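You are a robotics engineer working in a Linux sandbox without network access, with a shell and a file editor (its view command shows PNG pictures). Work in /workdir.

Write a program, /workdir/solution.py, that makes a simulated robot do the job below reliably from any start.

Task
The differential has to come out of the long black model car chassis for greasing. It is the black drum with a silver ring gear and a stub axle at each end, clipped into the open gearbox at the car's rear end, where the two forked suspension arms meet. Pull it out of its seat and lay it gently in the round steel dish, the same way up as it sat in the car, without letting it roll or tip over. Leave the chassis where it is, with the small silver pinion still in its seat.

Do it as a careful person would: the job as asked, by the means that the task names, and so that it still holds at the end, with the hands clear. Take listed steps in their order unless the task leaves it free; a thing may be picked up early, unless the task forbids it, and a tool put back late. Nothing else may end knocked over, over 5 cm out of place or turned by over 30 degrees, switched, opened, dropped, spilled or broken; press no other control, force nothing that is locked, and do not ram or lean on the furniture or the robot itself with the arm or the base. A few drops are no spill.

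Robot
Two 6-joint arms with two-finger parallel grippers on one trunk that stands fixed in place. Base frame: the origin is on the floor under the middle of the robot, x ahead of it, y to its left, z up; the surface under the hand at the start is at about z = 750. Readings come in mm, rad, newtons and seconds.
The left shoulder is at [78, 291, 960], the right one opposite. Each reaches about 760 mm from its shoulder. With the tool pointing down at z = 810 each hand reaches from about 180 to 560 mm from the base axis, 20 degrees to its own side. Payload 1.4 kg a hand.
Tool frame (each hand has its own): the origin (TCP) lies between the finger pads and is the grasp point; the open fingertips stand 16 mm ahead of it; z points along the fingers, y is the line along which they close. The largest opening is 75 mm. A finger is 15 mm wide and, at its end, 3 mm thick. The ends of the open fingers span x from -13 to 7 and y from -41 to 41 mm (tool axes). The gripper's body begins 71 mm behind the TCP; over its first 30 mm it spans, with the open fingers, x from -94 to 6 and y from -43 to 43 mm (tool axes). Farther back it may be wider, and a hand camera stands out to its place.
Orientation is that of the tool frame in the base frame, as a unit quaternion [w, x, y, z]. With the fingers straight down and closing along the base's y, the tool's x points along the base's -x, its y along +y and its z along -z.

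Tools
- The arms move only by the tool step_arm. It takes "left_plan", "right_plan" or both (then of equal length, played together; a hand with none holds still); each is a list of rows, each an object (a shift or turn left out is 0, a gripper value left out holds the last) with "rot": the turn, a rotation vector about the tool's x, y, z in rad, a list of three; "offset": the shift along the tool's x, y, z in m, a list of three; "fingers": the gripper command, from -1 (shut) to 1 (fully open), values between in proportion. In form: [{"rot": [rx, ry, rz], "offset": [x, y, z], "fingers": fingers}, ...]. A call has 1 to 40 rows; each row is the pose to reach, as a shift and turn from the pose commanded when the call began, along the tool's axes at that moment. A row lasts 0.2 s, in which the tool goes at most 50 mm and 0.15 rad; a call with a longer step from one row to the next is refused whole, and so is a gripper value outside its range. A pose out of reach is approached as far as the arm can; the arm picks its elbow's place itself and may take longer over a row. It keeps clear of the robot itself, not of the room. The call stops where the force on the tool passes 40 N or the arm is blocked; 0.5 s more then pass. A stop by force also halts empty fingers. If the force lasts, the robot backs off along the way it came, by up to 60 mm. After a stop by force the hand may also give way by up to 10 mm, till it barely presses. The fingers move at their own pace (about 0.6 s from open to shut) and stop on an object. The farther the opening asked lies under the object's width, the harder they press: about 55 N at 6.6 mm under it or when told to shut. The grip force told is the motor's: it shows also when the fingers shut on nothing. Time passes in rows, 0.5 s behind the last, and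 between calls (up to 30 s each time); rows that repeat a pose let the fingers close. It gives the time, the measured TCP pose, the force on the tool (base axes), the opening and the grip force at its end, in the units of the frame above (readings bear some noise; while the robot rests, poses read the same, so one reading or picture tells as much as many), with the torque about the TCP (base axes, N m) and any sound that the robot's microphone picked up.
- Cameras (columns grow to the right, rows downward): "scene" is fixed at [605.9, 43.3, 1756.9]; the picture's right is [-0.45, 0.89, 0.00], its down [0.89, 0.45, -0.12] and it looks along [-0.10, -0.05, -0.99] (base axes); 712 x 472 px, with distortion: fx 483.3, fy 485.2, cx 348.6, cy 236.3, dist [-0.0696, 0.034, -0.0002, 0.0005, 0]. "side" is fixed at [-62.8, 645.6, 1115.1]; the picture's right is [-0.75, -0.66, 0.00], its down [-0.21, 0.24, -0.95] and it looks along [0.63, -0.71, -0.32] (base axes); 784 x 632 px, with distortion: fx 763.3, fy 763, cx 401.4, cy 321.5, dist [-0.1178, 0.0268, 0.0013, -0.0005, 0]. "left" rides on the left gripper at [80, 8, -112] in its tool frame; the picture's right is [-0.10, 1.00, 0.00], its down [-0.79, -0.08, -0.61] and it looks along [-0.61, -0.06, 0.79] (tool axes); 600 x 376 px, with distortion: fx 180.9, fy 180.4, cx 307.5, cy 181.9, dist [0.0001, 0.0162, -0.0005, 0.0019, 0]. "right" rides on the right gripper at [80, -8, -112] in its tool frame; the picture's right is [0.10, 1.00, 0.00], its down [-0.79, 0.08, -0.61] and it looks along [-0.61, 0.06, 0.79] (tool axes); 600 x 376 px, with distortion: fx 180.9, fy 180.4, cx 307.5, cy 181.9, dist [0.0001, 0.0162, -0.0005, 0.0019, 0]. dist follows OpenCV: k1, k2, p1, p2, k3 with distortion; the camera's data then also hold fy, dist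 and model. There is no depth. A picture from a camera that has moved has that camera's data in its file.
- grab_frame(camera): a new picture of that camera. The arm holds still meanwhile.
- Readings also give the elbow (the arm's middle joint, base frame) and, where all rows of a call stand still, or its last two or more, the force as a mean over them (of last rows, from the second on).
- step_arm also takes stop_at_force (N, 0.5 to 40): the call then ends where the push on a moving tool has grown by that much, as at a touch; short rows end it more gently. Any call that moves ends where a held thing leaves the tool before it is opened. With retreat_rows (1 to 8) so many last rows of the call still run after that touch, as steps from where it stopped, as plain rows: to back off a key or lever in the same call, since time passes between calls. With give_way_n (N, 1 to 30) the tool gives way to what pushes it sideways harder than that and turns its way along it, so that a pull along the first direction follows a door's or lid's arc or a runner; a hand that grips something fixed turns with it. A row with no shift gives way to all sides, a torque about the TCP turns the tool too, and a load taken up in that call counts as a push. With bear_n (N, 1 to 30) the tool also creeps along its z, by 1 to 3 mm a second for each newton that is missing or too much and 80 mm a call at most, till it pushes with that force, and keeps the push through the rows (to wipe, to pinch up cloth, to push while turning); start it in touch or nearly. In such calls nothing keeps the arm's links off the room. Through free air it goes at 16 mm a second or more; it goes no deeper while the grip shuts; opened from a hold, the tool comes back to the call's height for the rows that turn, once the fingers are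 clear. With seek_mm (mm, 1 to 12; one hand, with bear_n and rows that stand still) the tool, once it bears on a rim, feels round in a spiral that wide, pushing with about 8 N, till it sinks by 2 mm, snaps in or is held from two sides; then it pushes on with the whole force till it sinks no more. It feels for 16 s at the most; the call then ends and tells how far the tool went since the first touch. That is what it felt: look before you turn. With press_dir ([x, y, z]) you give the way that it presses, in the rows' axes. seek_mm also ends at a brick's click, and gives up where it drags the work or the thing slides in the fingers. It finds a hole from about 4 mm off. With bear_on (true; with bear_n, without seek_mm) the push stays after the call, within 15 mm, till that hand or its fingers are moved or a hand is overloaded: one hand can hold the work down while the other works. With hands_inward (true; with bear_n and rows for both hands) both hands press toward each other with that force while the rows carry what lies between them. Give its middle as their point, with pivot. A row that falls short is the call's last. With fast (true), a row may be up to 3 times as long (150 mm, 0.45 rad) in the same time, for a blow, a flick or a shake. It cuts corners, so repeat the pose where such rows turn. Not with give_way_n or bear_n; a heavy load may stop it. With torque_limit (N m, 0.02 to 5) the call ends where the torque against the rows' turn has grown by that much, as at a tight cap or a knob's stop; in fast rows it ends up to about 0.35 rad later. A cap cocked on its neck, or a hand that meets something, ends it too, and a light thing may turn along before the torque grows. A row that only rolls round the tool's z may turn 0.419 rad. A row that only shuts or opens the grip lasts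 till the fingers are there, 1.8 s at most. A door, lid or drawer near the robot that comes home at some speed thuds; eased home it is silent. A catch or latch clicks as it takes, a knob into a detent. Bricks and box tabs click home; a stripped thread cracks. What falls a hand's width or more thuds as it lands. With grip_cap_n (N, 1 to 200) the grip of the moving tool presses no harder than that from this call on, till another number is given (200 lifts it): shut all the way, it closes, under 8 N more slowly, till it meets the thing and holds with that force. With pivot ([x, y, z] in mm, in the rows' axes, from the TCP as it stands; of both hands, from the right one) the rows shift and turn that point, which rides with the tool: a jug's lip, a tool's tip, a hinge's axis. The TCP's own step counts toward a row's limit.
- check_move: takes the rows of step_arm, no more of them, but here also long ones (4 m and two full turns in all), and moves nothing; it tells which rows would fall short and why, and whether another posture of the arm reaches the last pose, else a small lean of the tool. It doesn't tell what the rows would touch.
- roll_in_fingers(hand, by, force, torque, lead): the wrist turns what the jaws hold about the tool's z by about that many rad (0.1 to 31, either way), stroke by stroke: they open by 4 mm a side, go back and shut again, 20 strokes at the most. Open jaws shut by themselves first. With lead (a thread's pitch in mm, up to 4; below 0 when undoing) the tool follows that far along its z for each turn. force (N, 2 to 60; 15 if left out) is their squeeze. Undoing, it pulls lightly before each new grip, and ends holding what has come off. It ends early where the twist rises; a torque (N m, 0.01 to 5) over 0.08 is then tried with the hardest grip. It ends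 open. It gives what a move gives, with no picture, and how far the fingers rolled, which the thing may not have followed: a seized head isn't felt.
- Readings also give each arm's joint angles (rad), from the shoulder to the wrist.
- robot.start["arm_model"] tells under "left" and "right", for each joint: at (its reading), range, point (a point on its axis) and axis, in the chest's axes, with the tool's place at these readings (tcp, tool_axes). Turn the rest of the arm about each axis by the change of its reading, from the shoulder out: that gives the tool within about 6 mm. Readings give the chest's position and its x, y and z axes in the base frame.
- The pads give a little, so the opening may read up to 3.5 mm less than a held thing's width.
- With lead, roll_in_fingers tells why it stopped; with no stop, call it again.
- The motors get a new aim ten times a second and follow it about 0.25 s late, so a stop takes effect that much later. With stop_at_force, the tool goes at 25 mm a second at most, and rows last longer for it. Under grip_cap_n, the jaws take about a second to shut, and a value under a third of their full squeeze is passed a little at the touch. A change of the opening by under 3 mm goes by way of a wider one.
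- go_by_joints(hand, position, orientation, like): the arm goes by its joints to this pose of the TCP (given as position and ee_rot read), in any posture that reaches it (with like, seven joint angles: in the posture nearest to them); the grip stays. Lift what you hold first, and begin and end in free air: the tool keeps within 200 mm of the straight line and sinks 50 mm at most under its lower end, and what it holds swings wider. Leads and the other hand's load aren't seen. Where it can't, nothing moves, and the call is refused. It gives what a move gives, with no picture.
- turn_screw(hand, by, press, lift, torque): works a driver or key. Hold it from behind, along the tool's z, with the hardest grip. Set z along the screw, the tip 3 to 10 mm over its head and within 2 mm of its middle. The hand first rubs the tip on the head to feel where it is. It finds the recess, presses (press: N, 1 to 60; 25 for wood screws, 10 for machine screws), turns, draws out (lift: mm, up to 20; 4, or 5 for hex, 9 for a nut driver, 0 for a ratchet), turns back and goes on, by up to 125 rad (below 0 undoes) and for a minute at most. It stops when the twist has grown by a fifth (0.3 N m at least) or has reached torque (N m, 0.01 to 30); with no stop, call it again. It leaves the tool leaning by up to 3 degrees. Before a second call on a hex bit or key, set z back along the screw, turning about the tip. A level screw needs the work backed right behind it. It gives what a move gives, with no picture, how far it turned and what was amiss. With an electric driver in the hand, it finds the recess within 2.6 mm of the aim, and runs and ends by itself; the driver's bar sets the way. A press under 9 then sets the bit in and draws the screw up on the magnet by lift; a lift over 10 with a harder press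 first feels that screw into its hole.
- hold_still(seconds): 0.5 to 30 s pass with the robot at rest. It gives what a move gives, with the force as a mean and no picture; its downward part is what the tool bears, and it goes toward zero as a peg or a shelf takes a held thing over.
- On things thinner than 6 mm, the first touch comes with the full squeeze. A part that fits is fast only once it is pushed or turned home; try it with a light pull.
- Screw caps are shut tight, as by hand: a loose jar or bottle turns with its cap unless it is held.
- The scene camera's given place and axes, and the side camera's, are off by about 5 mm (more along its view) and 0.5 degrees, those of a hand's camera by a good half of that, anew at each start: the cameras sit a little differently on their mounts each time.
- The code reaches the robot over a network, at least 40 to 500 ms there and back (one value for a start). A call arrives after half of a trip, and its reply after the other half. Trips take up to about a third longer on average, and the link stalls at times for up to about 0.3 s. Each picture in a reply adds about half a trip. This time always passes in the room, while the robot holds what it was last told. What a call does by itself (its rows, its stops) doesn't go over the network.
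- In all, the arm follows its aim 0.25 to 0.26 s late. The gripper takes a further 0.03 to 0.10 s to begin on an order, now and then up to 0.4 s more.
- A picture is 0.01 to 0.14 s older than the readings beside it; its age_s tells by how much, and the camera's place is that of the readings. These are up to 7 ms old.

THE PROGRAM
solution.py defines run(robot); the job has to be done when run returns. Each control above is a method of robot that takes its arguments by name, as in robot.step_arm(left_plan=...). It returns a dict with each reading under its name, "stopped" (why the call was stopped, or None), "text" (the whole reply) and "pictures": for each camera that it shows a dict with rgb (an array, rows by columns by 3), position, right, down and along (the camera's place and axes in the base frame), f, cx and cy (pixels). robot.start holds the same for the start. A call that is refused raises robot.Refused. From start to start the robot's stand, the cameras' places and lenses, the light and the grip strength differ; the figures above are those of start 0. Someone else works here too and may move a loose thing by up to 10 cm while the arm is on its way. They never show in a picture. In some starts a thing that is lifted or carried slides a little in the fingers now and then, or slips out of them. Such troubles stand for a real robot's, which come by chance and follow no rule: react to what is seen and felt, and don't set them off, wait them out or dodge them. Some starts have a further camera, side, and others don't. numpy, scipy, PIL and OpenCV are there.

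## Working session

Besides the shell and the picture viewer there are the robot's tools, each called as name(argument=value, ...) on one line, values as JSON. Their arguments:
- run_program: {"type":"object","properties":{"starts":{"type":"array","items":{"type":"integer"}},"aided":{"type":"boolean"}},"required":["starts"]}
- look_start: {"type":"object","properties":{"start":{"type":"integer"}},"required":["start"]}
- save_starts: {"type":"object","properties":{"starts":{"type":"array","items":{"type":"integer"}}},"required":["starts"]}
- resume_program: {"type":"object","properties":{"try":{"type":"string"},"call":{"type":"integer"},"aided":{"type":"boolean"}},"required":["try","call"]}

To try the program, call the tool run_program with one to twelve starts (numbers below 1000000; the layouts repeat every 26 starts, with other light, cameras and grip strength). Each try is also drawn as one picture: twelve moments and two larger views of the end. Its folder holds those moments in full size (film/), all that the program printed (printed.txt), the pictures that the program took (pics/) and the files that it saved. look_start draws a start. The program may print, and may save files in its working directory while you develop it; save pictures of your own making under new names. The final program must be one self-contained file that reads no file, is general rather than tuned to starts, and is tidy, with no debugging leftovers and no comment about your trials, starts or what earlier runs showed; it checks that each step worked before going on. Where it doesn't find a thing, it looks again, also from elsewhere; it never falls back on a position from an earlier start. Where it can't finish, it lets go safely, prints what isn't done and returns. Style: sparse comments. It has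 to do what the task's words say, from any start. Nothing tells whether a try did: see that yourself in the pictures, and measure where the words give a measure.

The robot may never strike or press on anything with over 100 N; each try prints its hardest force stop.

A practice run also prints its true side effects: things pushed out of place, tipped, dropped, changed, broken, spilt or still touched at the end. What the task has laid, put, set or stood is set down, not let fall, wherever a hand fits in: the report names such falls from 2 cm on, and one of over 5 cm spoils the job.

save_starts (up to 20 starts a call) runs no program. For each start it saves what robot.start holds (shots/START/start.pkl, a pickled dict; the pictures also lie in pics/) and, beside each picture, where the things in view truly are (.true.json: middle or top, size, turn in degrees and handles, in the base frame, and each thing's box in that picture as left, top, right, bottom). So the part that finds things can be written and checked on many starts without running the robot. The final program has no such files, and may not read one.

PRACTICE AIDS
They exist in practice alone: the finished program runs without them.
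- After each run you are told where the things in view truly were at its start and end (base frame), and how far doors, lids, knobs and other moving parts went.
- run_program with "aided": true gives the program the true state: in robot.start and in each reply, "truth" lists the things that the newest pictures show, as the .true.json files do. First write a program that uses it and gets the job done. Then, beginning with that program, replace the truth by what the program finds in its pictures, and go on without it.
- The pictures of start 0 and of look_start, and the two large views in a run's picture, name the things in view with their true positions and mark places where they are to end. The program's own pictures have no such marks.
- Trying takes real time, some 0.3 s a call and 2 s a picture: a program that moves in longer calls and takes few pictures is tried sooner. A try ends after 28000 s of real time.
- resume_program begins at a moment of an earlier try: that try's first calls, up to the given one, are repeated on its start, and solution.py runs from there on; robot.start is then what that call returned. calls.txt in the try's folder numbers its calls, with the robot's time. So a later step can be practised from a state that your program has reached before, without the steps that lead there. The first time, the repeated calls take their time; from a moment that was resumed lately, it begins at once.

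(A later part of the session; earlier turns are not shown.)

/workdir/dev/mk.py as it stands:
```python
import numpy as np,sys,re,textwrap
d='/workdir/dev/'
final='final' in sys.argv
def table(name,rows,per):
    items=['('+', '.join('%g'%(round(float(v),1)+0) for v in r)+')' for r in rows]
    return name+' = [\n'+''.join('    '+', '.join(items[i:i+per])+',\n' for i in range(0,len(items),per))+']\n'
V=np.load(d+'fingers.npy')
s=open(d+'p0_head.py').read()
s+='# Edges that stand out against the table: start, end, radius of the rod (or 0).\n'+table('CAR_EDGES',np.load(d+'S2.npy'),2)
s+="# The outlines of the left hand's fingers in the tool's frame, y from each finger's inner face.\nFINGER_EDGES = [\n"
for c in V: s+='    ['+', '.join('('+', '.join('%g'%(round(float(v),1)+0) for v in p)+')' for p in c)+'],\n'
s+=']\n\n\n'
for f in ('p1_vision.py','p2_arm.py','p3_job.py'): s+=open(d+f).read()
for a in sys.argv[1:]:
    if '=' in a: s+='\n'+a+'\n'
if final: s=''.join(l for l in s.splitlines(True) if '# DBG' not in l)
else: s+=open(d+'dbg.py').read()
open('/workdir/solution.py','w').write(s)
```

View /workdir/runs/022_start19/film.png

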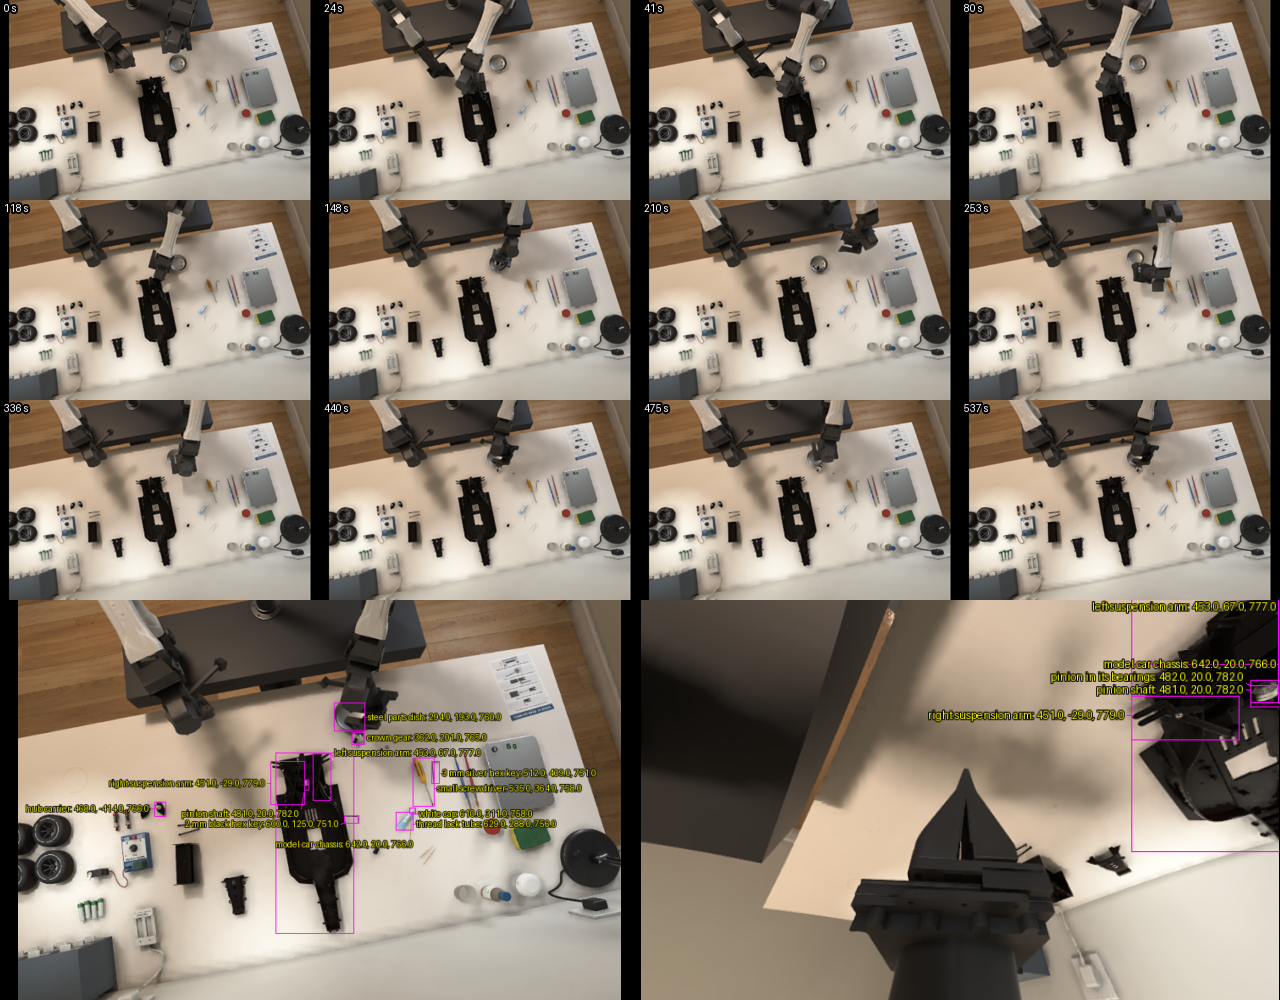

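```bash
cd /workdir/dev; wc -l p0_head.py p1_vision.py p2_arm.py p3_job.py dbg.py mk.py; cat p0_head.py; cat p1_vision.py
```

```text
   29 p0_head.py
  357 p1_vision.py
  146 p2_arm.py
  368 p3_job.py
   48 dbg.py
   18 mk.py
  966 total
"""Takes the differential out of the model car and lays it in the steel dish (lengths in mm)."""
from itertools import product

import cv2
import numpy as np
from numpy.linalg import inv, norm
from scipy.ndimage import gaussian_filter1d, map_coordinates
from scipy.spatial.transform import Rotation

SCORE = {}  # DBG
TABLE = 750
SEAT_HEIGHT = TABLE + 32
RIM_HEIGHT = TABLE + 20
RIM_RADIUS, FLOOR_RADIUS, DISH_DEPTH = 51, 41.5, 17
FOOT_RADIUS, FOOT_DEPTH = 45, 18.5
AXLE_LENGTH, LYING_HEIGHT = 61.2, TABLE + 14
SLOT_ANGLES = np.array([37, -53])  # round the axle from straight up: the drum's end, the gear's end
OPEN, FINGERTIP = 75, 16
JOINT_STIFFNESS = 1000 * np.array([80, 80, 80, 80, 10, 10, 10])  # N mm / rad

# The differential's parts as they look: from and to along the axle (the gear at +y), radius, shade.
DARK, GROUND, SILVER = 0, 1, 2
PARTS = [(-29.7, -18.4, 3.9, DARK), (-18.4, -13.1, 5, SILVER), (-13.1, -8, 4.4, DARK), (-8, 6, 10.4, DARK),
         (6, 8.5, 16.5, SILVER), (8.5, 11.4, 15.7, SILVER), (11.4, 18, 5, SILVER), (18, 29.7, 3.9, DARK)]

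# The car's shape, from the middle of the seated differential: x to the nose, y left, z up.
SILHOUETTE = [(-61, 57), (36, 57), (36, 90), (266, 90), (294, 66), (303, 28), (438, 17), (438, -18),
              (303, -33), (294, -68), (266, -93), (36, -93), (36, -60), (-61, -60)]
WINDOW = [(152, 17), (212, 17), (212, -23), (152, -23)]
def pose(rot=None, at=(0, 0, 0)):
    T = np.eye(4)
    T[:3, 3] = at
    if rot is not None:
        T[:3, :3] = rot
    return T


def shift(x, y, z):
    return pose(at=(x, y, z))


def turn(axis, degrees):
    return pose(Rotation.from_euler(axis, degrees, degrees=True).as_matrix())


def apply(T, points):
    return np.asarray(points, float) @ T[:3, :3].T + T[:3, 3]


def twist(x):
    return pose(Rotation.from_rotvec(x[:3]).as_matrix(), x[3:6])


def untwist(T):
    return np.r_[Rotation.from_matrix(T[:3, :3]).as_rotvec(), T[:3, 3]]


def apart(A, B):
    return norm(A[:3, 3] - B[:3, 3])


def unit(v):
    return v / (norm(v, axis=-1, keepdims=True) + 1e-9)


def wrap(degrees, period=360):
    return (degrees + period / 2) % period - period / 2


def level(axle, at):
    """The frame with its y along an axle and its x level."""
    x = unit(np.cross(axle, (0, 0, 1)))
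    return pose(np.c_[x, axle, np.cross(x, axle)], at)


def unrolled(T):
    return level(T[:3, 1], T[:3, 3])


def roll_of(T):
    x, _, z = unrolled(T)[:3, :3].T @ T[:3, 2]
    return np.degrees(np.arctan2(x, z))


def yaw_of(T):
    return np.degrees(np.arctan2(-T[0, 1], T[1, 1]))


class View:
    """A picture with its camera's pose T."""

    def __init__(self, picture):
        self.lens = picture
        axes = np.array([picture['right'], picture['down'], picture['along']], float).T
        self.T = pose(Rotation.from_matrix(axes).as_matrix(), picture['position'])
        self.grey = cv2.GaussianBlur(picture['rgb'].astype(np.float32).mean(2), (0, 0), 0.6)
        self.white = np.percentile(self.grey, 70)
        self.hidden = np.zeros(self.grey.shape, bool)

    def hide(self, points):
        """Ignores the part of the picture that the hull of these points (camera frame) covers."""
        mask = np.zeros(self.grey.shape, np.uint8)
        cv2.fillConvexPoly(mask, cv2.convexHull(np.round(self.pixels(points)).astype(np.int32)), 1)
        self.hidden |= cv2.dilate(mask, np.ones((5, 5))) > 0

    def pixels(self, points):
        c = self.lens
        depth = np.maximum(points[..., 2], 1)
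        x, y = np.clip(points[..., 0] / depth, -2, 2), np.clip(points[..., 1] / depth, -2, 2)
        k1, k2, p1, p2, k3 = c['dist']
        r = x * x + y * y
        gain = 1 + k1 * r + k2 * r ** 2 + k3 * r ** 3
        return np.stack([c['f'] * (x * gain + 2 * p1 * x * y + p2 * (r + 2 * x * x)) + c['cx'],
                         c['fy'] * (y * gain + p1 * (r + 2 * y * y) + 2 * p2 * x * y) + c['cy']], -1)

    def read(self, uv):
        return map_coordinates(np.where(self.hidden, np.nan, self.grey), [uv[..., 1], uv[..., 0]], order=1, cval=np.nan)

    def plan(self, frame, xs, ys):
        """The picture laid onto the xy plane of a frame; NaN where it shows nothing."""
        X, Y = np.meshgrid(xs, ys)
        return self.read(self.pixels(apply(inv(self.T) @ frame, np.dstack([X, Y, 0 * X])))) / self.white


def edge_points(segments, spacing=2.5):
    """Rows of point, direction and rod radius along segments (start, end, rod radius)."""
    rows = []
    for s in np.asarray(segments, float):
        length = norm(s[3:6] - s[:3])
        trim = min(1.5, length / 3)
        way = (s[3:6] - s[:3]) / length
        for d in np.linspace(trim, length - trim, max(2, int((length - 2 * trim) / spacing) + 1)):
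            rows.append(np.r_[s[:3] + d * way, way, s[6]])
    return np.array(rows)


def outline(view, T, model):
    """Pixels and outward normals of a model's edges; T is the model in the camera."""
    points, ways = apply(T, model[:, :3]), model[:, 3:6] @ T[:3, :3].T
    along = unit(view.pixels(points + ways) - view.pixels(points))
    return view.pixels(points + unit(np.cross(ways, points)) * model[:, 6:]), along[:, ::-1] * [1, -1]


def profiles(view, uv, normals, reach):
    steps = np.arange(-reach - 2, reach + 2.01, 0.5)
    values = view.read(uv[:, None] + normals[:, None] * steps[None, :, None])
    return steps[4:-4], np.nan_to_num(values), ~np.isnan(values).any(1)


def dark_edges(view, uv, normals, reach, contrast=0.55):
    """The steps from a dark thing to the bright table that lie nearest to an outline."""
    steps, values, ok = profiles(view, uv, normals, reach)
    inside, outside = values[:, :-8], values[:, 8:]
    valid = (inside < contrast * outside) & (outside > 0.3 * view.white)
    score = valid * (values[:, 5:-3] - values[:, 3:-5]) * np.exp(-0.5 * (steps / reach) ** 2)
    best, rows = score.argmax(1), np.arange(len(uv))
    ok &= (score[rows, best] > 0.05 * view.white) & (best > 0) & (best < len(steps) - 1)
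    rise = np.maximum(np.diff(values[rows[:, None], best[:, None] + np.arange(9)]), 0) ** 2
    fine = rise @ (np.arange(8) - 3.5) / 2 / (rise.sum(1) + 1e-9)
    return uv + normals * (steps[best] + fine)[:, None], ok


def finger_edges(view, uv, normals, reach):
    return dark_edges(view, uv, normals, reach, 0.7)


def fit(view, guess, model, find, reaches, spread):
    """Robust fit of a model's pose in the camera; also gives which edge points agree."""
    x = np.zeros(7)  # turn, shift and the picture's edge bias
    prior = np.diag(1 / np.r_[spread, 0.3] ** 2)
    for reach in reaches:
        uv, normals = outline(view, guess @ twist(x), model)
        found, ok = find(view, uv, normals, reach)

        def misfit(x):
            return ((outline(view, guess @ twist(x), model)[0] - found) * normals).sum(1) + x[6]

        r = misfit(x)
        J = np.stack([(misfit(x + e) - r) / e.sum() for e in np.diag([1e-4] * 3 + [1e-2] * 4)], 1)
        dx = np.zeros(7)
        for scale in (0.6, 0.3, 0.2, 0.2):
            w = 2 * ok / (1 + ((r + J @ dx) / (scale * reach)) ** 2) ** 2
            dx = -np.linalg.solve(J.T @ (J * w[:, None]) + prior, J.T @ (w * r) + prior @ x)
        x = x + dx
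    return guess @ twist(x), ok & (np.abs(misfit(x)) < 0.8)


def best_fit(view, guesses, *how):
    return max((fit(view, guess, *how) for guess in guesses), key=lambda f: f[1].sum())


def snap(view, guess, model, span=30):
    """The likeliest poses of a dark model, from a search over turns, distances and picture shifts."""
    level = np.log(np.clip(view.grey / view.white, 0.15, 0.7))
    slopes = np.gradient(cv2.GaussianBlur(level, (0, 0), 2))
    gy, gx = [np.pad(g * ~view.hidden, 4 * span)[::2, ::2].copy() for g in slopes]
    size, found = 2 * span + 1, []
    for angles in product(range(-8, 9, 4), range(-8, 9, 4), range(-9, 10, 3)):
        for scale in 1.07 ** np.arange(-3, 4):
            T = guess @ twist(np.r_[np.radians(angles), 0, 0, 0])
            T[:3, 3] *= scale
            uv, normals = outline(view, T, model)
            cells = np.round(uv / 2).astype(int) + span
            keep = np.unique(cells[:, 0] // 2 * 4096 + cells[:, 1] // 2, return_index=True)[1]
            keep = keep[((cells[keep] >= 0) & (cells[keep] <= np.subtract(gx.shape[::-1], size))).all(1)]
            score = np.zeros((size, size), np.float32)
            for (u, v), (nu, nv) in zip(cells[keep].tolist(), normals[keep].tolist()):
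                score += nu * gx[v:v + size, u:u + size] + nv * gy[v:v + size, u:u + size]
            _, top, _, at = cv2.minMaxLoc(score / np.sqrt(len(keep) + 1))
            found.append((top, shift(*(2 * np.subtract(at, span) * T[2, 3] / view.lens['f']), 0) @ T))
    return [T for _, T in sorted(found, key=lambda f: -f[0])[:16]]


def search_chassis(view):
    """The seat's frame from the chassis's silhouette anywhere on the table, or None."""
    cell, half = 4, 80
    xs, ys = np.arange(-50, 1250, cell), np.arange(-700, 700, cell)
    dark = np.clip((0.55 - view.plan(shift(0, 0, TABLE + 10), xs, ys)) / 0.3, 0, 1)
    dark = np.nan_to_num(dark, nan=0.5).astype(np.float32)
    best = (0.45, None)
    for yaw in range(-60, 61, 3):
        frame = turn('z', yaw) @ shift(-190, 0, 0)
        shape = np.zeros((2 * half + 1,) * 2, np.uint8)
        for corners, value in ((SILHOUETTE, 1), (WINDOW, 0)):
            corners = apply(frame, np.c_[corners, np.zeros(len(corners))])[:, :2] / cell + half
            cv2.fillPoly(shape, [np.round(corners).astype(np.int32)], value)
        inner = shape - cv2.erode(shape, np.ones((9, 9)))
        outer = cv2.dilate(shape, np.ones((9, 9))) - shape
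        kernel = (inner / inner.sum() - outer / outer.sum()).astype(np.float32)
        _, score, _, (i, j) = cv2.minMaxLoc(cv2.filter2D(dark, -1, kernel))
        if score > best[0]:
            best = score, shift(xs[i], ys[j], SEAT_HEIGHT) @ frame
    SCORE['car'] = best[0]  # DBG
    return best[1]


def search_dish(view, frame, span, heights=(0,)):
    """The rough frame of the dish's rim, within span of a level frame's origin, or None."""
    cell, margin = 2, 30
    xs = np.arange(-span - margin * cell, span + margin * cell, cell)
    spots = np.add.outer(1j * np.arange(-margin, margin + 1), np.arange(-margin, margin + 1)) * cell

    def circles(radius, height):
        plan = view.plan(frame @ shift(0, 0, height), xs, xs)
        gy, gx = np.nan_to_num(np.gradient(cv2.GaussianBlur(np.log(np.maximum(plan, 0.25)), (0, 0), 0.7), cell))
        # Edge directions as doubled angles, so that either sign of contrast counts.
        field = (gx + 1j * gy) ** 2 / (gx ** 2 + gy ** 2 + 0.01 ** 2)
        ring = np.exp(-0.5 * ((np.abs(spots) - radius) / 1.3) ** 2)
        ring = ring / ring.sum() * np.exp(2j * np.angle(spots))
        return cv2.filter2D(field.real, -1, ring.real) + cv2.filter2D(field.imag, -1, ring.imag)

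    scores = np.array([0.6 * circles(RIM_RADIUS, h) + 0.4 * circles(FLOOR_RADIUS, h - DISH_DEPTH) for h in heights])
    scores = scores[:, margin:-margin, margin:-margin]
    k, j, i = np.unravel_index(scores.argmax(), scores.shape)
    SCORE['dish'] = scores.max()  # DBG
    return frame @ shift(xs[i + margin], xs[j + margin], heights[k]) if scores.max() > 0.33 else None


def dish_outline(eye):
    """Edge points of the rim, and of the foot as far as it shows from this place."""
    a = np.radians(np.arange(0, 360, 3))
    rim, foot = [np.c_[r * np.cos(a), r * np.sin(a), z + 0 * a, np.sin(a), -np.cos(a), 0 * a, 0 * a]
                 for r, z in ((RIM_RADIUS, 0), (FOOT_RADIUS, -FOOT_DEPTH))]
    crossing = foot[:, :2] + (eye[:2] - foot[:, :2]) * FOOT_DEPTH / (eye[2] + FOOT_DEPTH)
    return np.vstack([rim, foot[norm(crossing, axis=1) > RIM_RADIUS + 1]])


def crispness(view, uv, normals, reach):
    """How clearly a sharp step of either sign lies at each half pixel along the normals."""
    across = uv[:, None] + normals[:, None] * np.arange(-reach, reach + 0.1, 0.5)[None, :, None]
    along = (normals[:, ::-1] * [1, -1])[:, None]
    values = np.mean([view.read(across + d * along) for d in (-2, -0.7, 0.7, 2)], 0)
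    slope = np.nan_to_num(np.gradient(np.log(np.maximum(values / view.white, 0.12)), 0.5, axis=1))
    return slope ** 2 / (slope ** 2 + 4 * gaussian_filter1d(np.abs(slope), 6) ** 2 + 0.008 ** 2)


def fit_dish(view, guess, reach=30):
    """The rim's frame near a guess, and the share of its outline that lies on sharp edges."""
    near, spread = inv(view.T) @ guess, np.array([0.025, 0.025, 0, 6, 6, 6])
    model = dish_outline(inv(near)[:3, 3])
    random = np.random.default_rng(0)
    swarm, x = random.normal(size=(20000, 6)), np.zeros(6)
    for jitter, blur in ((0.25, 3), (0.12, 2), (0.06, 1), (0.03, 0.5), (0, 0.5)):
        uv, normals = outline(view, near @ twist(x * spread), model)
        moves = [((outline(view, near @ twist((x + e / 10) * spread), model)[0] - uv) * normals).sum(1) * 10
                 for e in np.eye(6)]
        table = gaussian_filter1d(crispness(view, uv, normals, reach), blur)
        cells = np.clip(np.round(2 * ((swarm - x) @ moves + reach)).astype(int), 0, 4 * reach)
        score = table[np.arange(len(uv)), cells].sum(1) / 120
        order = np.argsort(0.002 * (swarm ** 2).sum(1) - score)
        x = swarm[order[0]]
        swarm = np.repeat(swarm[order[:200]], 40, 0) + jitter * random.normal(size=(8000, 6))
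    return guess @ twist(x * spread), score[order[0]]


def search_changes(before, view, frame, span=220):
    """Points near a level frame's origin at which two pictures of one camera differ most."""
    xs = np.arange(-span, span, 2)
    old, new = [np.log(np.maximum(v.plan(frame, xs, xs), 0.12)) for v in (before, view)]
    change = np.maximum(new - cv2.dilate(old, np.ones((3, 3))), cv2.erode(old, np.ones((3, 3))) - new)
    heat = cv2.GaussianBlur(np.clip(np.nan_to_num(change) - 0.3, 0, 1), (0, 0), 7)
    heat *= np.exp(-np.add.outer(xs ** 2, xs ** 2) / span ** 2)
    rows, columns = np.nonzero((heat == cv2.dilate(heat, np.ones((25, 25)))) & (heat > 0.01))
    SCORE['heat'] = np.sort(heat[rows, columns])[::-1].round(3).tolist()  # DBG
    order = np.argsort(-heat[rows, columns])[:3]
    return [apply(frame, (xs[i], xs[j], 0)) for j, i in zip(rows[order], columns[order])]


def differential_marks(slant, distance=170, count=160):
    """The differential's edges, seen with its gear end slanting toward the eye.

    Each row holds a place (along, across), the way to the brighter side, the length that it
    stands for, and the shades on the darker and the brighter side.
    """
    picture, zoom = np.full((400, 800), GROUND, np.uint8), 10
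    a = np.linspace(0, 2 * np.pi, 48)
    for *ends, radius, shade in sorted(PARTS, key=lambda part: -abs(sum(part[:2]) / 2 - distance * np.sin(slant))):
        rings = np.vstack([np.c_[radius * np.cos(a), y + 0 * a, radius * np.sin(a)] for y in ends])
        x, y, z = apply(turn('x', np.degrees(slant)), rings).T
        corners = np.c_[y, x] * zoom / (1 - z[:, None] / distance) + (400, 200)
        cv2.fillConvexPoly(picture, cv2.convexHull(np.round(corners).astype(np.int32)), shade)
    smooth = cv2.GaussianBlur(100 * picture, (0, 0), 3)
    v, u = np.nonzero(cv2.Canny(smooth, 30, 60, L2gradient=True))
    chosen = np.argsort(np.arctan2(v - 200, u - 400))[np.linspace(0, len(u) - 1, count).astype(int)]
    length, v, u = len(u) / count / zoom, v[chosen], u[chosen]
    ways = unit(np.stack(np.gradient(smooth.astype(float))[::-1], -1)[v, u])
    shades = [picture[v + np.int32(s * ways[:, 1]), u + np.int32(s * ways[:, 0])] for s in (-5, 5)]
    return np.c_[(u - 400) / zoom, (v - 200) / zoom, ways, np.full(count, length), shades[0], shades[1]]


MARKS = np.array([differential_marks(s) for s in np.radians(np.arange(-60, 61, 2))])


def likeness(view, middles, axles, reach):
    """How well the picture shows a differential at each of these places (camera frame)."""
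    rays = unit(middles)
    across = unit(np.cross(axles, rays))
    axes = np.stack([np.cross(rays, across), across], 1)
    slants = np.degrees(np.arcsin(np.clip(-(axles * rays).sum(1), -1, 1)))
    marks = MARKS[np.clip(np.round(slants / 2).astype(int) + 30, 0, 60)]
    low, high = [view.read(view.pixels(middles[:, None] + (marks[..., :2] + s * marks[..., 2:4]) @ axes)) / view.white
                 for s in (-reach, reach)]
    dark, silver = marks[..., 5] == DARK, marks[..., 6] == SILVER
    step = np.tanh(2.5 * (high - low) / (high + low + 0.05))
    step = np.where(dark, np.where(silver, 2 * (step - 0.5), step - 0.15), np.maximum(step, 0) - 0.15)
    step -= dark * np.clip(low / 0.3 - 1, 0, 1) + silver * np.clip(2 - high / 0.15, 0, 1)
    return np.nansum(marks[..., 4] * step, 1) / 150


def fit_differential(view, guess, spread):
    """The unrolled frame of a differential near a guess, and its likeness; spread is in x, y, z, yaw and rise."""
    start, spread = np.r_[guess[:3, 3], yaw_of(guess), np.degrees(np.arcsin(guess[2, 1]))], np.array(spread)
    random, camera = np.random.default_rng(0), inv(view.T)
    swarm = random.normal(size=(int(2000 + 10 * spread[0] * spread[3]), 5)) * spread
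    for reach, jitter in ((2.5, 2), (2.2, 1.4), (1.8, 1), (1.5, 0.7), (1.2, 0.4), (1.2, 0.25), (1.2, 0)):
        middles, (yaw, rise) = swarm[:, :3] + start[:3], np.radians(swarm[:, 3:] + start[3:]).T
        axles = np.c_[-np.sin(yaw) * np.cos(rise), np.cos(yaw) * np.cos(rise), np.sin(rise)]
        score = likeness(view, apply(camera, middles), axles @ view.T[:3, :3], reach)
        order = np.argsort(0.004 * ((swarm / spread) ** 2).sum(1) - score)
        swarm = np.repeat(swarm[order[:150]], 20, 0) + random.normal(size=(3000, 5)) * jitter * (1, 1, 1, 2.5, 2.5)
    return level(unit(axles[order[:20]].mean(0)), middles[order[:20]].mean(0)), score[order[0]]


def slot_light(view, frame):
    """The camera's angle round the axle, and how much of the ground shows through each stub's slot."""
    near = inv(view.T) @ frame
    across = unit(np.cross(near[:3, 1], near[:3, 3]))

    def grey(places):
        return [view.read(view.pixels(np.array([near[:3, 3] + end * y * near[:3, 1] + x * across for y, x in places])))
                for end in (-1, 1)]

    slot, stub = np.mean(grey([(26.5, 0), (27.5, 0), (28.5, 0)]), 1), np.mean(grey([(20.5, 0), (21.5, 0)]), 1)
    ground = np.median(grey([(28, -7), (28, 7), (33, 0)]), 1)
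    x, _, z = inv(near)[:3, 3]
    return np.degrees(np.arctan2(x, z)), np.clip((slot - stub) / np.maximum(ground - stub, 5), 0, 1)


def fit_roll(sights, guess):
    """The roll that explains the light seen through the slots; of two a half turn apart, the one nearer the guess."""
    def misfit(roll):
        errors = [light - np.clip((22 - np.abs(wrap(angle - roll - SLOT_ANGLES, 180))) / 18, 0, 0.9)
                  for angle, light in sights]
        return np.nansum(np.square(errors)) + 0.1 * ((roll - guess) / 90) ** 2

    return wrap(min(guess + np.arange(-90, 90), key=misfit))
```

```bash
cd /workdir/dev; cat p2_arm.py; cat dbg.py; cat mk.py
```

```text
DOWN = turn('y', 180)
CAR = edge_points(CAR_EDGES)


class Trouble(Exception):
    """A step didn't work."""


class Arm:
    """One arm. Poses are in the frame of its own readings, which is a little off the room's."""

    def __init__(self, robot, side):
        self.robot, self.side = robot, side
        self.model = robot.start['arm_model'][side]
        self.take(robot.start)
        self.aim = self.pose
        self.told_mount = self.mount = inv(self.pose) @ View(robot.start['pictures'][side]).T

    def take(self, reading):
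        w, x, y, z = reading[self.side + '_ee_rot']
        self.pose = pose(Rotation.from_quat([x, y, z, w]).as_matrix(), reading[self.side + '_position'])
        self.gap = reading[self.side + '_finger_gap']
        self.joints = np.array(reading[self.side + '_joint angles'])

    def plan(self, poses, gap=None):
        rows = []
        for T in poses:
            x = untwist(inv(self.aim) @ T)
            rows.append({'rot': x[:3].tolist(), 'offset': (x[3:] / 1000).tolist()})
            if gap is not None:
                rows[-1]['fingers'] = float(min(2 * gap / OPEN - 1, 1))
        return {self.side + '_plan': rows}

    def reaches(self, *poses):
        return 'short' not in self.robot.check_move(**self.plan(poses))['text']

    def play(self, poses, gap=None):
        reply = self.robot.step_arm(**self.plan(poses, gap))
        self.take(reply)
        self.aim = poses[-1]
        if reply['stopped'] or 'out of reach' in reply['text']:
            self.aim = self.pose
            raise Trouble(f"the {self.side} arm stopped: {reply['stopped'] or 'out of reach'}")

    def move(self, target, step=30, gap=None):
        start, x = self.aim, untwist(inv(self.aim) @ target)
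        count = int(max(norm(x[3:]) / step, norm(x[:3]) / 0.12)) + 1
        poses = [start @ twist(x * (i + 1) / count) for i in range(count)] + [target]
        for first in range(0, len(poses), 40):
            self.play(poses[first:first + 40], gap)

    def steer(self, target, step=15):
        """Moves the aim by what the measured pose lacks, which makes up for the soft joints."""
        self.move(pose(target[:3, :3] @ self.pose[:3, :3].T @ self.aim[:3, :3],
                       self.aim[:3, 3] + target[:3, 3] - self.pose[:3, 3]), step)

    def rise(self, height, step=15):
        self.move(shift(0, 0, height) @ self.aim, step)

    def grip(self, gap):
        self.play([self.aim] * 5, gap)

    def holds_axle(self):
        return abs(self.gap - AXLE_LENGTH) < 2.5

    def touch_down(self, floor):
        """Lowers the hand until it stops following, as expected at this height, and eases off."""
        stalled, resting = 0, self.aim
        while stalled < (2 if self.pose[2, 3] < floor + 2.5 else 6):
            before = self.pose[2, 3]
            if before < floor - 25:
                raise Trouble('the hand feels no ground')
            self.rise(-2, 1)
            stalled = stalled + 1 if before - self.pose[2, 3] < 0.6 else 0
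            resting = resting if stalled else self.aim
            note('lower', self.pose[2, 3] - floor, stalled)  # DBG
        self.move(resting, 2)

    def forward(self, joints):
        T, m = np.eye(4), self.model
        for axis, point, angle in zip(m['axis'], m['point'], joints - m['at']):
            rot = Rotation.from_rotvec(np.multiply(axis, angle)).as_matrix()
            T = T @ pose(rot, point - rot @ point)
        return T @ pose(np.transpose(m['tool_axes']), m['tcp'])

    def flex(self, force):
        """The change of aim that makes the resting fingertips exert this force and no other."""
        here, tip = self.forward(self.joints), (0, 0, FINGERTIP)
        levers = [(apply(self.forward(self.joints + e), tip) - apply(here, tip)) / 1e-4 for e in np.eye(7) * 1e-4]
        return inv(here) @ self.forward(self.joints + np.dot(levers, force) / JOINT_STIFFNESS)

    def look(self):
        view = View(self.robot.grab_frame(camera=self.side)['pictures'][self.side])
        self.pose = view.T @ inv(self.told_mount)
        view.T = self.pose @ self.mount
        for corners in self.fingers() + [list(product((-94, 6), (-55, 55), (-62, -100)))]:
            view.hide(apply(inv(self.mount), corners))
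        return view

    def fingers(self):
        outlines = [np.add(c, [0, sign * self.gap / 2, 0]) for c, sign in zip(FINGER_EDGES, (-1, 1))]
        return outlines if self.side == 'left' else [c[::-1] * [1, -1, 1] for c in outlines]

    def calibrate(self):
        """Finds how the camera sits on the hand, from the open fingers against the table."""
        model = np.vstack([edge_points(np.c_[c[:-1], c[1:], np.zeros(len(c) - 1)], 3) for c in self.fingers()])
        view = self.look()
        view.hidden[:] = False
        T, agree = fit(view, inv(self.told_mount), model, finger_edges, (8, 5, 3, 2), [0.005] * 3 + [2.5] * 3)
        note('cal', self.side, agree.mean(), fmt(inv(self.told_mount) @ inv(T)))  # DBG
        if agree.mean() < 0.6:
            return False
        self.mount = inv(T)
        return True

    def find_chassis(self, guess):
        """The seat's frame from high above, where the guess may be some centimetres off."""
        view = self.look()
        near = inv(view.T) @ guess
        T, agree = best_fit(view, [near] + snap(view, near, CAR), CAR, dark_edges, (7, 5, 3, 2), [0.1] * 3 + [30] * 3)
        note('car', self.side, 'wide', agree.sum(), fmt(inv(view.T @ T) @ self.pose)[3:], fmt(inv(near) @ T), T=T, mount=self.mount)  # DBG
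        if agree.sum() < 200 or (view.T @ T)[2, 2] < np.cos(np.radians(12)):
            raise Trouble(f'the {self.side} camera does not find the chassis')
        return view.T @ T

    def see_chassis(self, guess):
        """The seat's frame within a few millimetres of where it was last seen."""
        view = self.look()
        near = inv(view.T) @ guess
        guesses = [near @ shift(*d) for d in np.vstack([np.zeros(3), 4 * np.eye(3), -4 * np.eye(3)])]
        T, agree = best_fit(view, guesses, CAR, dark_edges, (5, 4, 3, 2), [0.012] * 3 + [4] * 3)
        note('car', self.side, 'near', agree.sum(), fmt(inv(view.T @ T) @ self.pose)[3:], fmt(inv(near) @ T), T=T, mount=self.mount)  # DBG
        if agree.sum() < (130 if self.side == 'left' else 80) or apart(T, near) > 10:
            raise Trouble(f'the {self.side} camera has lost the chassis')
        return view.T @ T

    def see_dish(self, view, guess):
        """The rim's frame, turned like the guess, wherever the dish stands in view."""
        guesses = [guess, search_dish(view, guess, 160, range(-24, 25, 6))]
        found, score = max((fit_dish(view, g) for g in guesses if g is not None), key=lambda f: f[1])
        note('dish', SCORE['dish'], score, fmt(inv(found) @ self.pose)[3:], fmt(inv(guess) @ found), T=inv(view.T) @ found, mount=self.mount)  # DBG
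        if score < 0.41:
            raise Trouble(f'the {self.side} camera has lost the dish')
        return pose(guess[:3, :3], found[:3, 3])


import pickle, builtins, sys
LOG = []
_out = open('notes.txt', 'w')
DROPS = globals().get('DROPS', [])
def fmt(T): return np.round(untwist(T) * ([57.3] * 3 + [1] * 3), 1).tolist()
def true_diff(truth):
    g = [t for t in truth if t['name'] == 'crown gear']
    if not g: return None
    g = g[0]; y = -unit(np.array(g['axis'])); z = np.subtract(g['handles'][0], g['pivot']); z = unit(z - y * (z @ y))
    return pose(np.c_[np.cross(y, z), y, z], g['pivot'])
def note(*a, truth=0, **k):
    r = [e for e in LOG if e['kind'] in ('step_arm', 'hold_still')]
    t = [e for e in LOG if 'truth' in e.get('reply', {})]
    D = true_diff(t[-1]['reply']['truth']) if truth and t else None
    extra = '' if D is None else 'TRUE %s yaw %d rise %d roll %d' % (D[:3, 3].astype(int), yaw_of(D), np.degrees(np.arcsin(D[2, 1])), roll_of(D))
    a = tuple(str(x) if isinstance(x, Exception) else x for x in a)
    print(r[-1]['reply']['clock'] if r else 0, *[round(float(x), 2) if isinstance(x, (float, np.floating)) else x for x in a], extra, file=_out, flush=True)
    LOG.append(dict(kind='note', a=a, **k))
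class Spy:
    def __init__(s, r): s.r = r; s.start = r.start; s.Refused = r.Refused; s.gap = 75; LOG.append(dict(kind='start', reply=r.start))
    def __getattr__(s, n):
        def f(**k):
            drop = n == 'step_arm' and DROPS and len(k.get('left_plan', [])) > 14 and abs(s.gap - 61) < 2
            if drop:
                rows = k['left_plan']; i = int(DROPS.pop(0) * len(rows))
                k['left_plan'] = rows[:i] + [dict(x, fingers=0.85) for x in rows[i:i + 2]]
            r = getattr(s.r, n)(**k); LOG.append(dict(kind=n, args=k, reply=r))
            if n == 'step_arm':
                if drop: r['stopped'] = 'forced drop'
                s.gap = r['left_finger_gap']
                odd = [l for l in r['text'].split('\n') if 'heard' in l or 'short' in l or 'reach' in l]
                if odd or r['stopped']: note('!!', odd, r['stopped'])
            return r
        return f
_run = run
def run(robot):
    try: _run(Spy(robot))
    finally:
        for e in LOG:
            if e['kind'] == 'step_arm': e['reply'] = dict(e['reply'], pictures={})
        pickle.dump(LOG, open('log.pkl', 'wb'))
_fit = fit_differential
def fit_differential(view, guess, spread):
    T, score = _fit(view, guess, spread)
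    note('diff', score, fmt(inv(unrolled(guess)) @ T), 'rise %d' % np.degrees(np.arcsin(T[2, 1])), T=inv(view.T) @ T, mount=None)
    return T, score
import numpy as np,sys,re,textwrap
d='/workdir/dev/'
final='final' in sys.argv
def table(name,rows,per):
    items=['('+', '.join('%g'%(round(float(v),1)+0) for v in r)+')' for r in rows]
    return name+' = [\n'+''.join('    '+', '.join(items[i:i+per])+',\n' for i in range(0,len(items),per))+']\n'
V=np.load(d+'fingers.npy')
s=open(d+'p0_head.py').read()
s+='# Edges that stand out against the table: start, end, radius of the rod (or 0).\n'+table('CAR_EDGES',np.load(d+'S2.npy'),2)
s+="# The outlines of the left hand's fingers in the tool's frame, y from each finger's inner face.\nFINGER_EDGES = [\n"
for c in V: s+='    ['+', '.join('('+', '.join('%g'%(round(float(v),1)+0) for v in p)+')' for p in c)+'],\n'
s+=']\n\n\n'
for f in ('p1_vision.py','p2_arm.py','p3_job.py'): s+=open(d+f).read()
for a in sys.argv[1:]:
    if '=' in a: s+='\n'+a+'\n'
if final: s=''.join(l for l in s.splitlines(True) if '# DBG' not in l)
else: s+=open(d+'dbg.py').read()
open('/workdir/solution.py','w').write(s)
```

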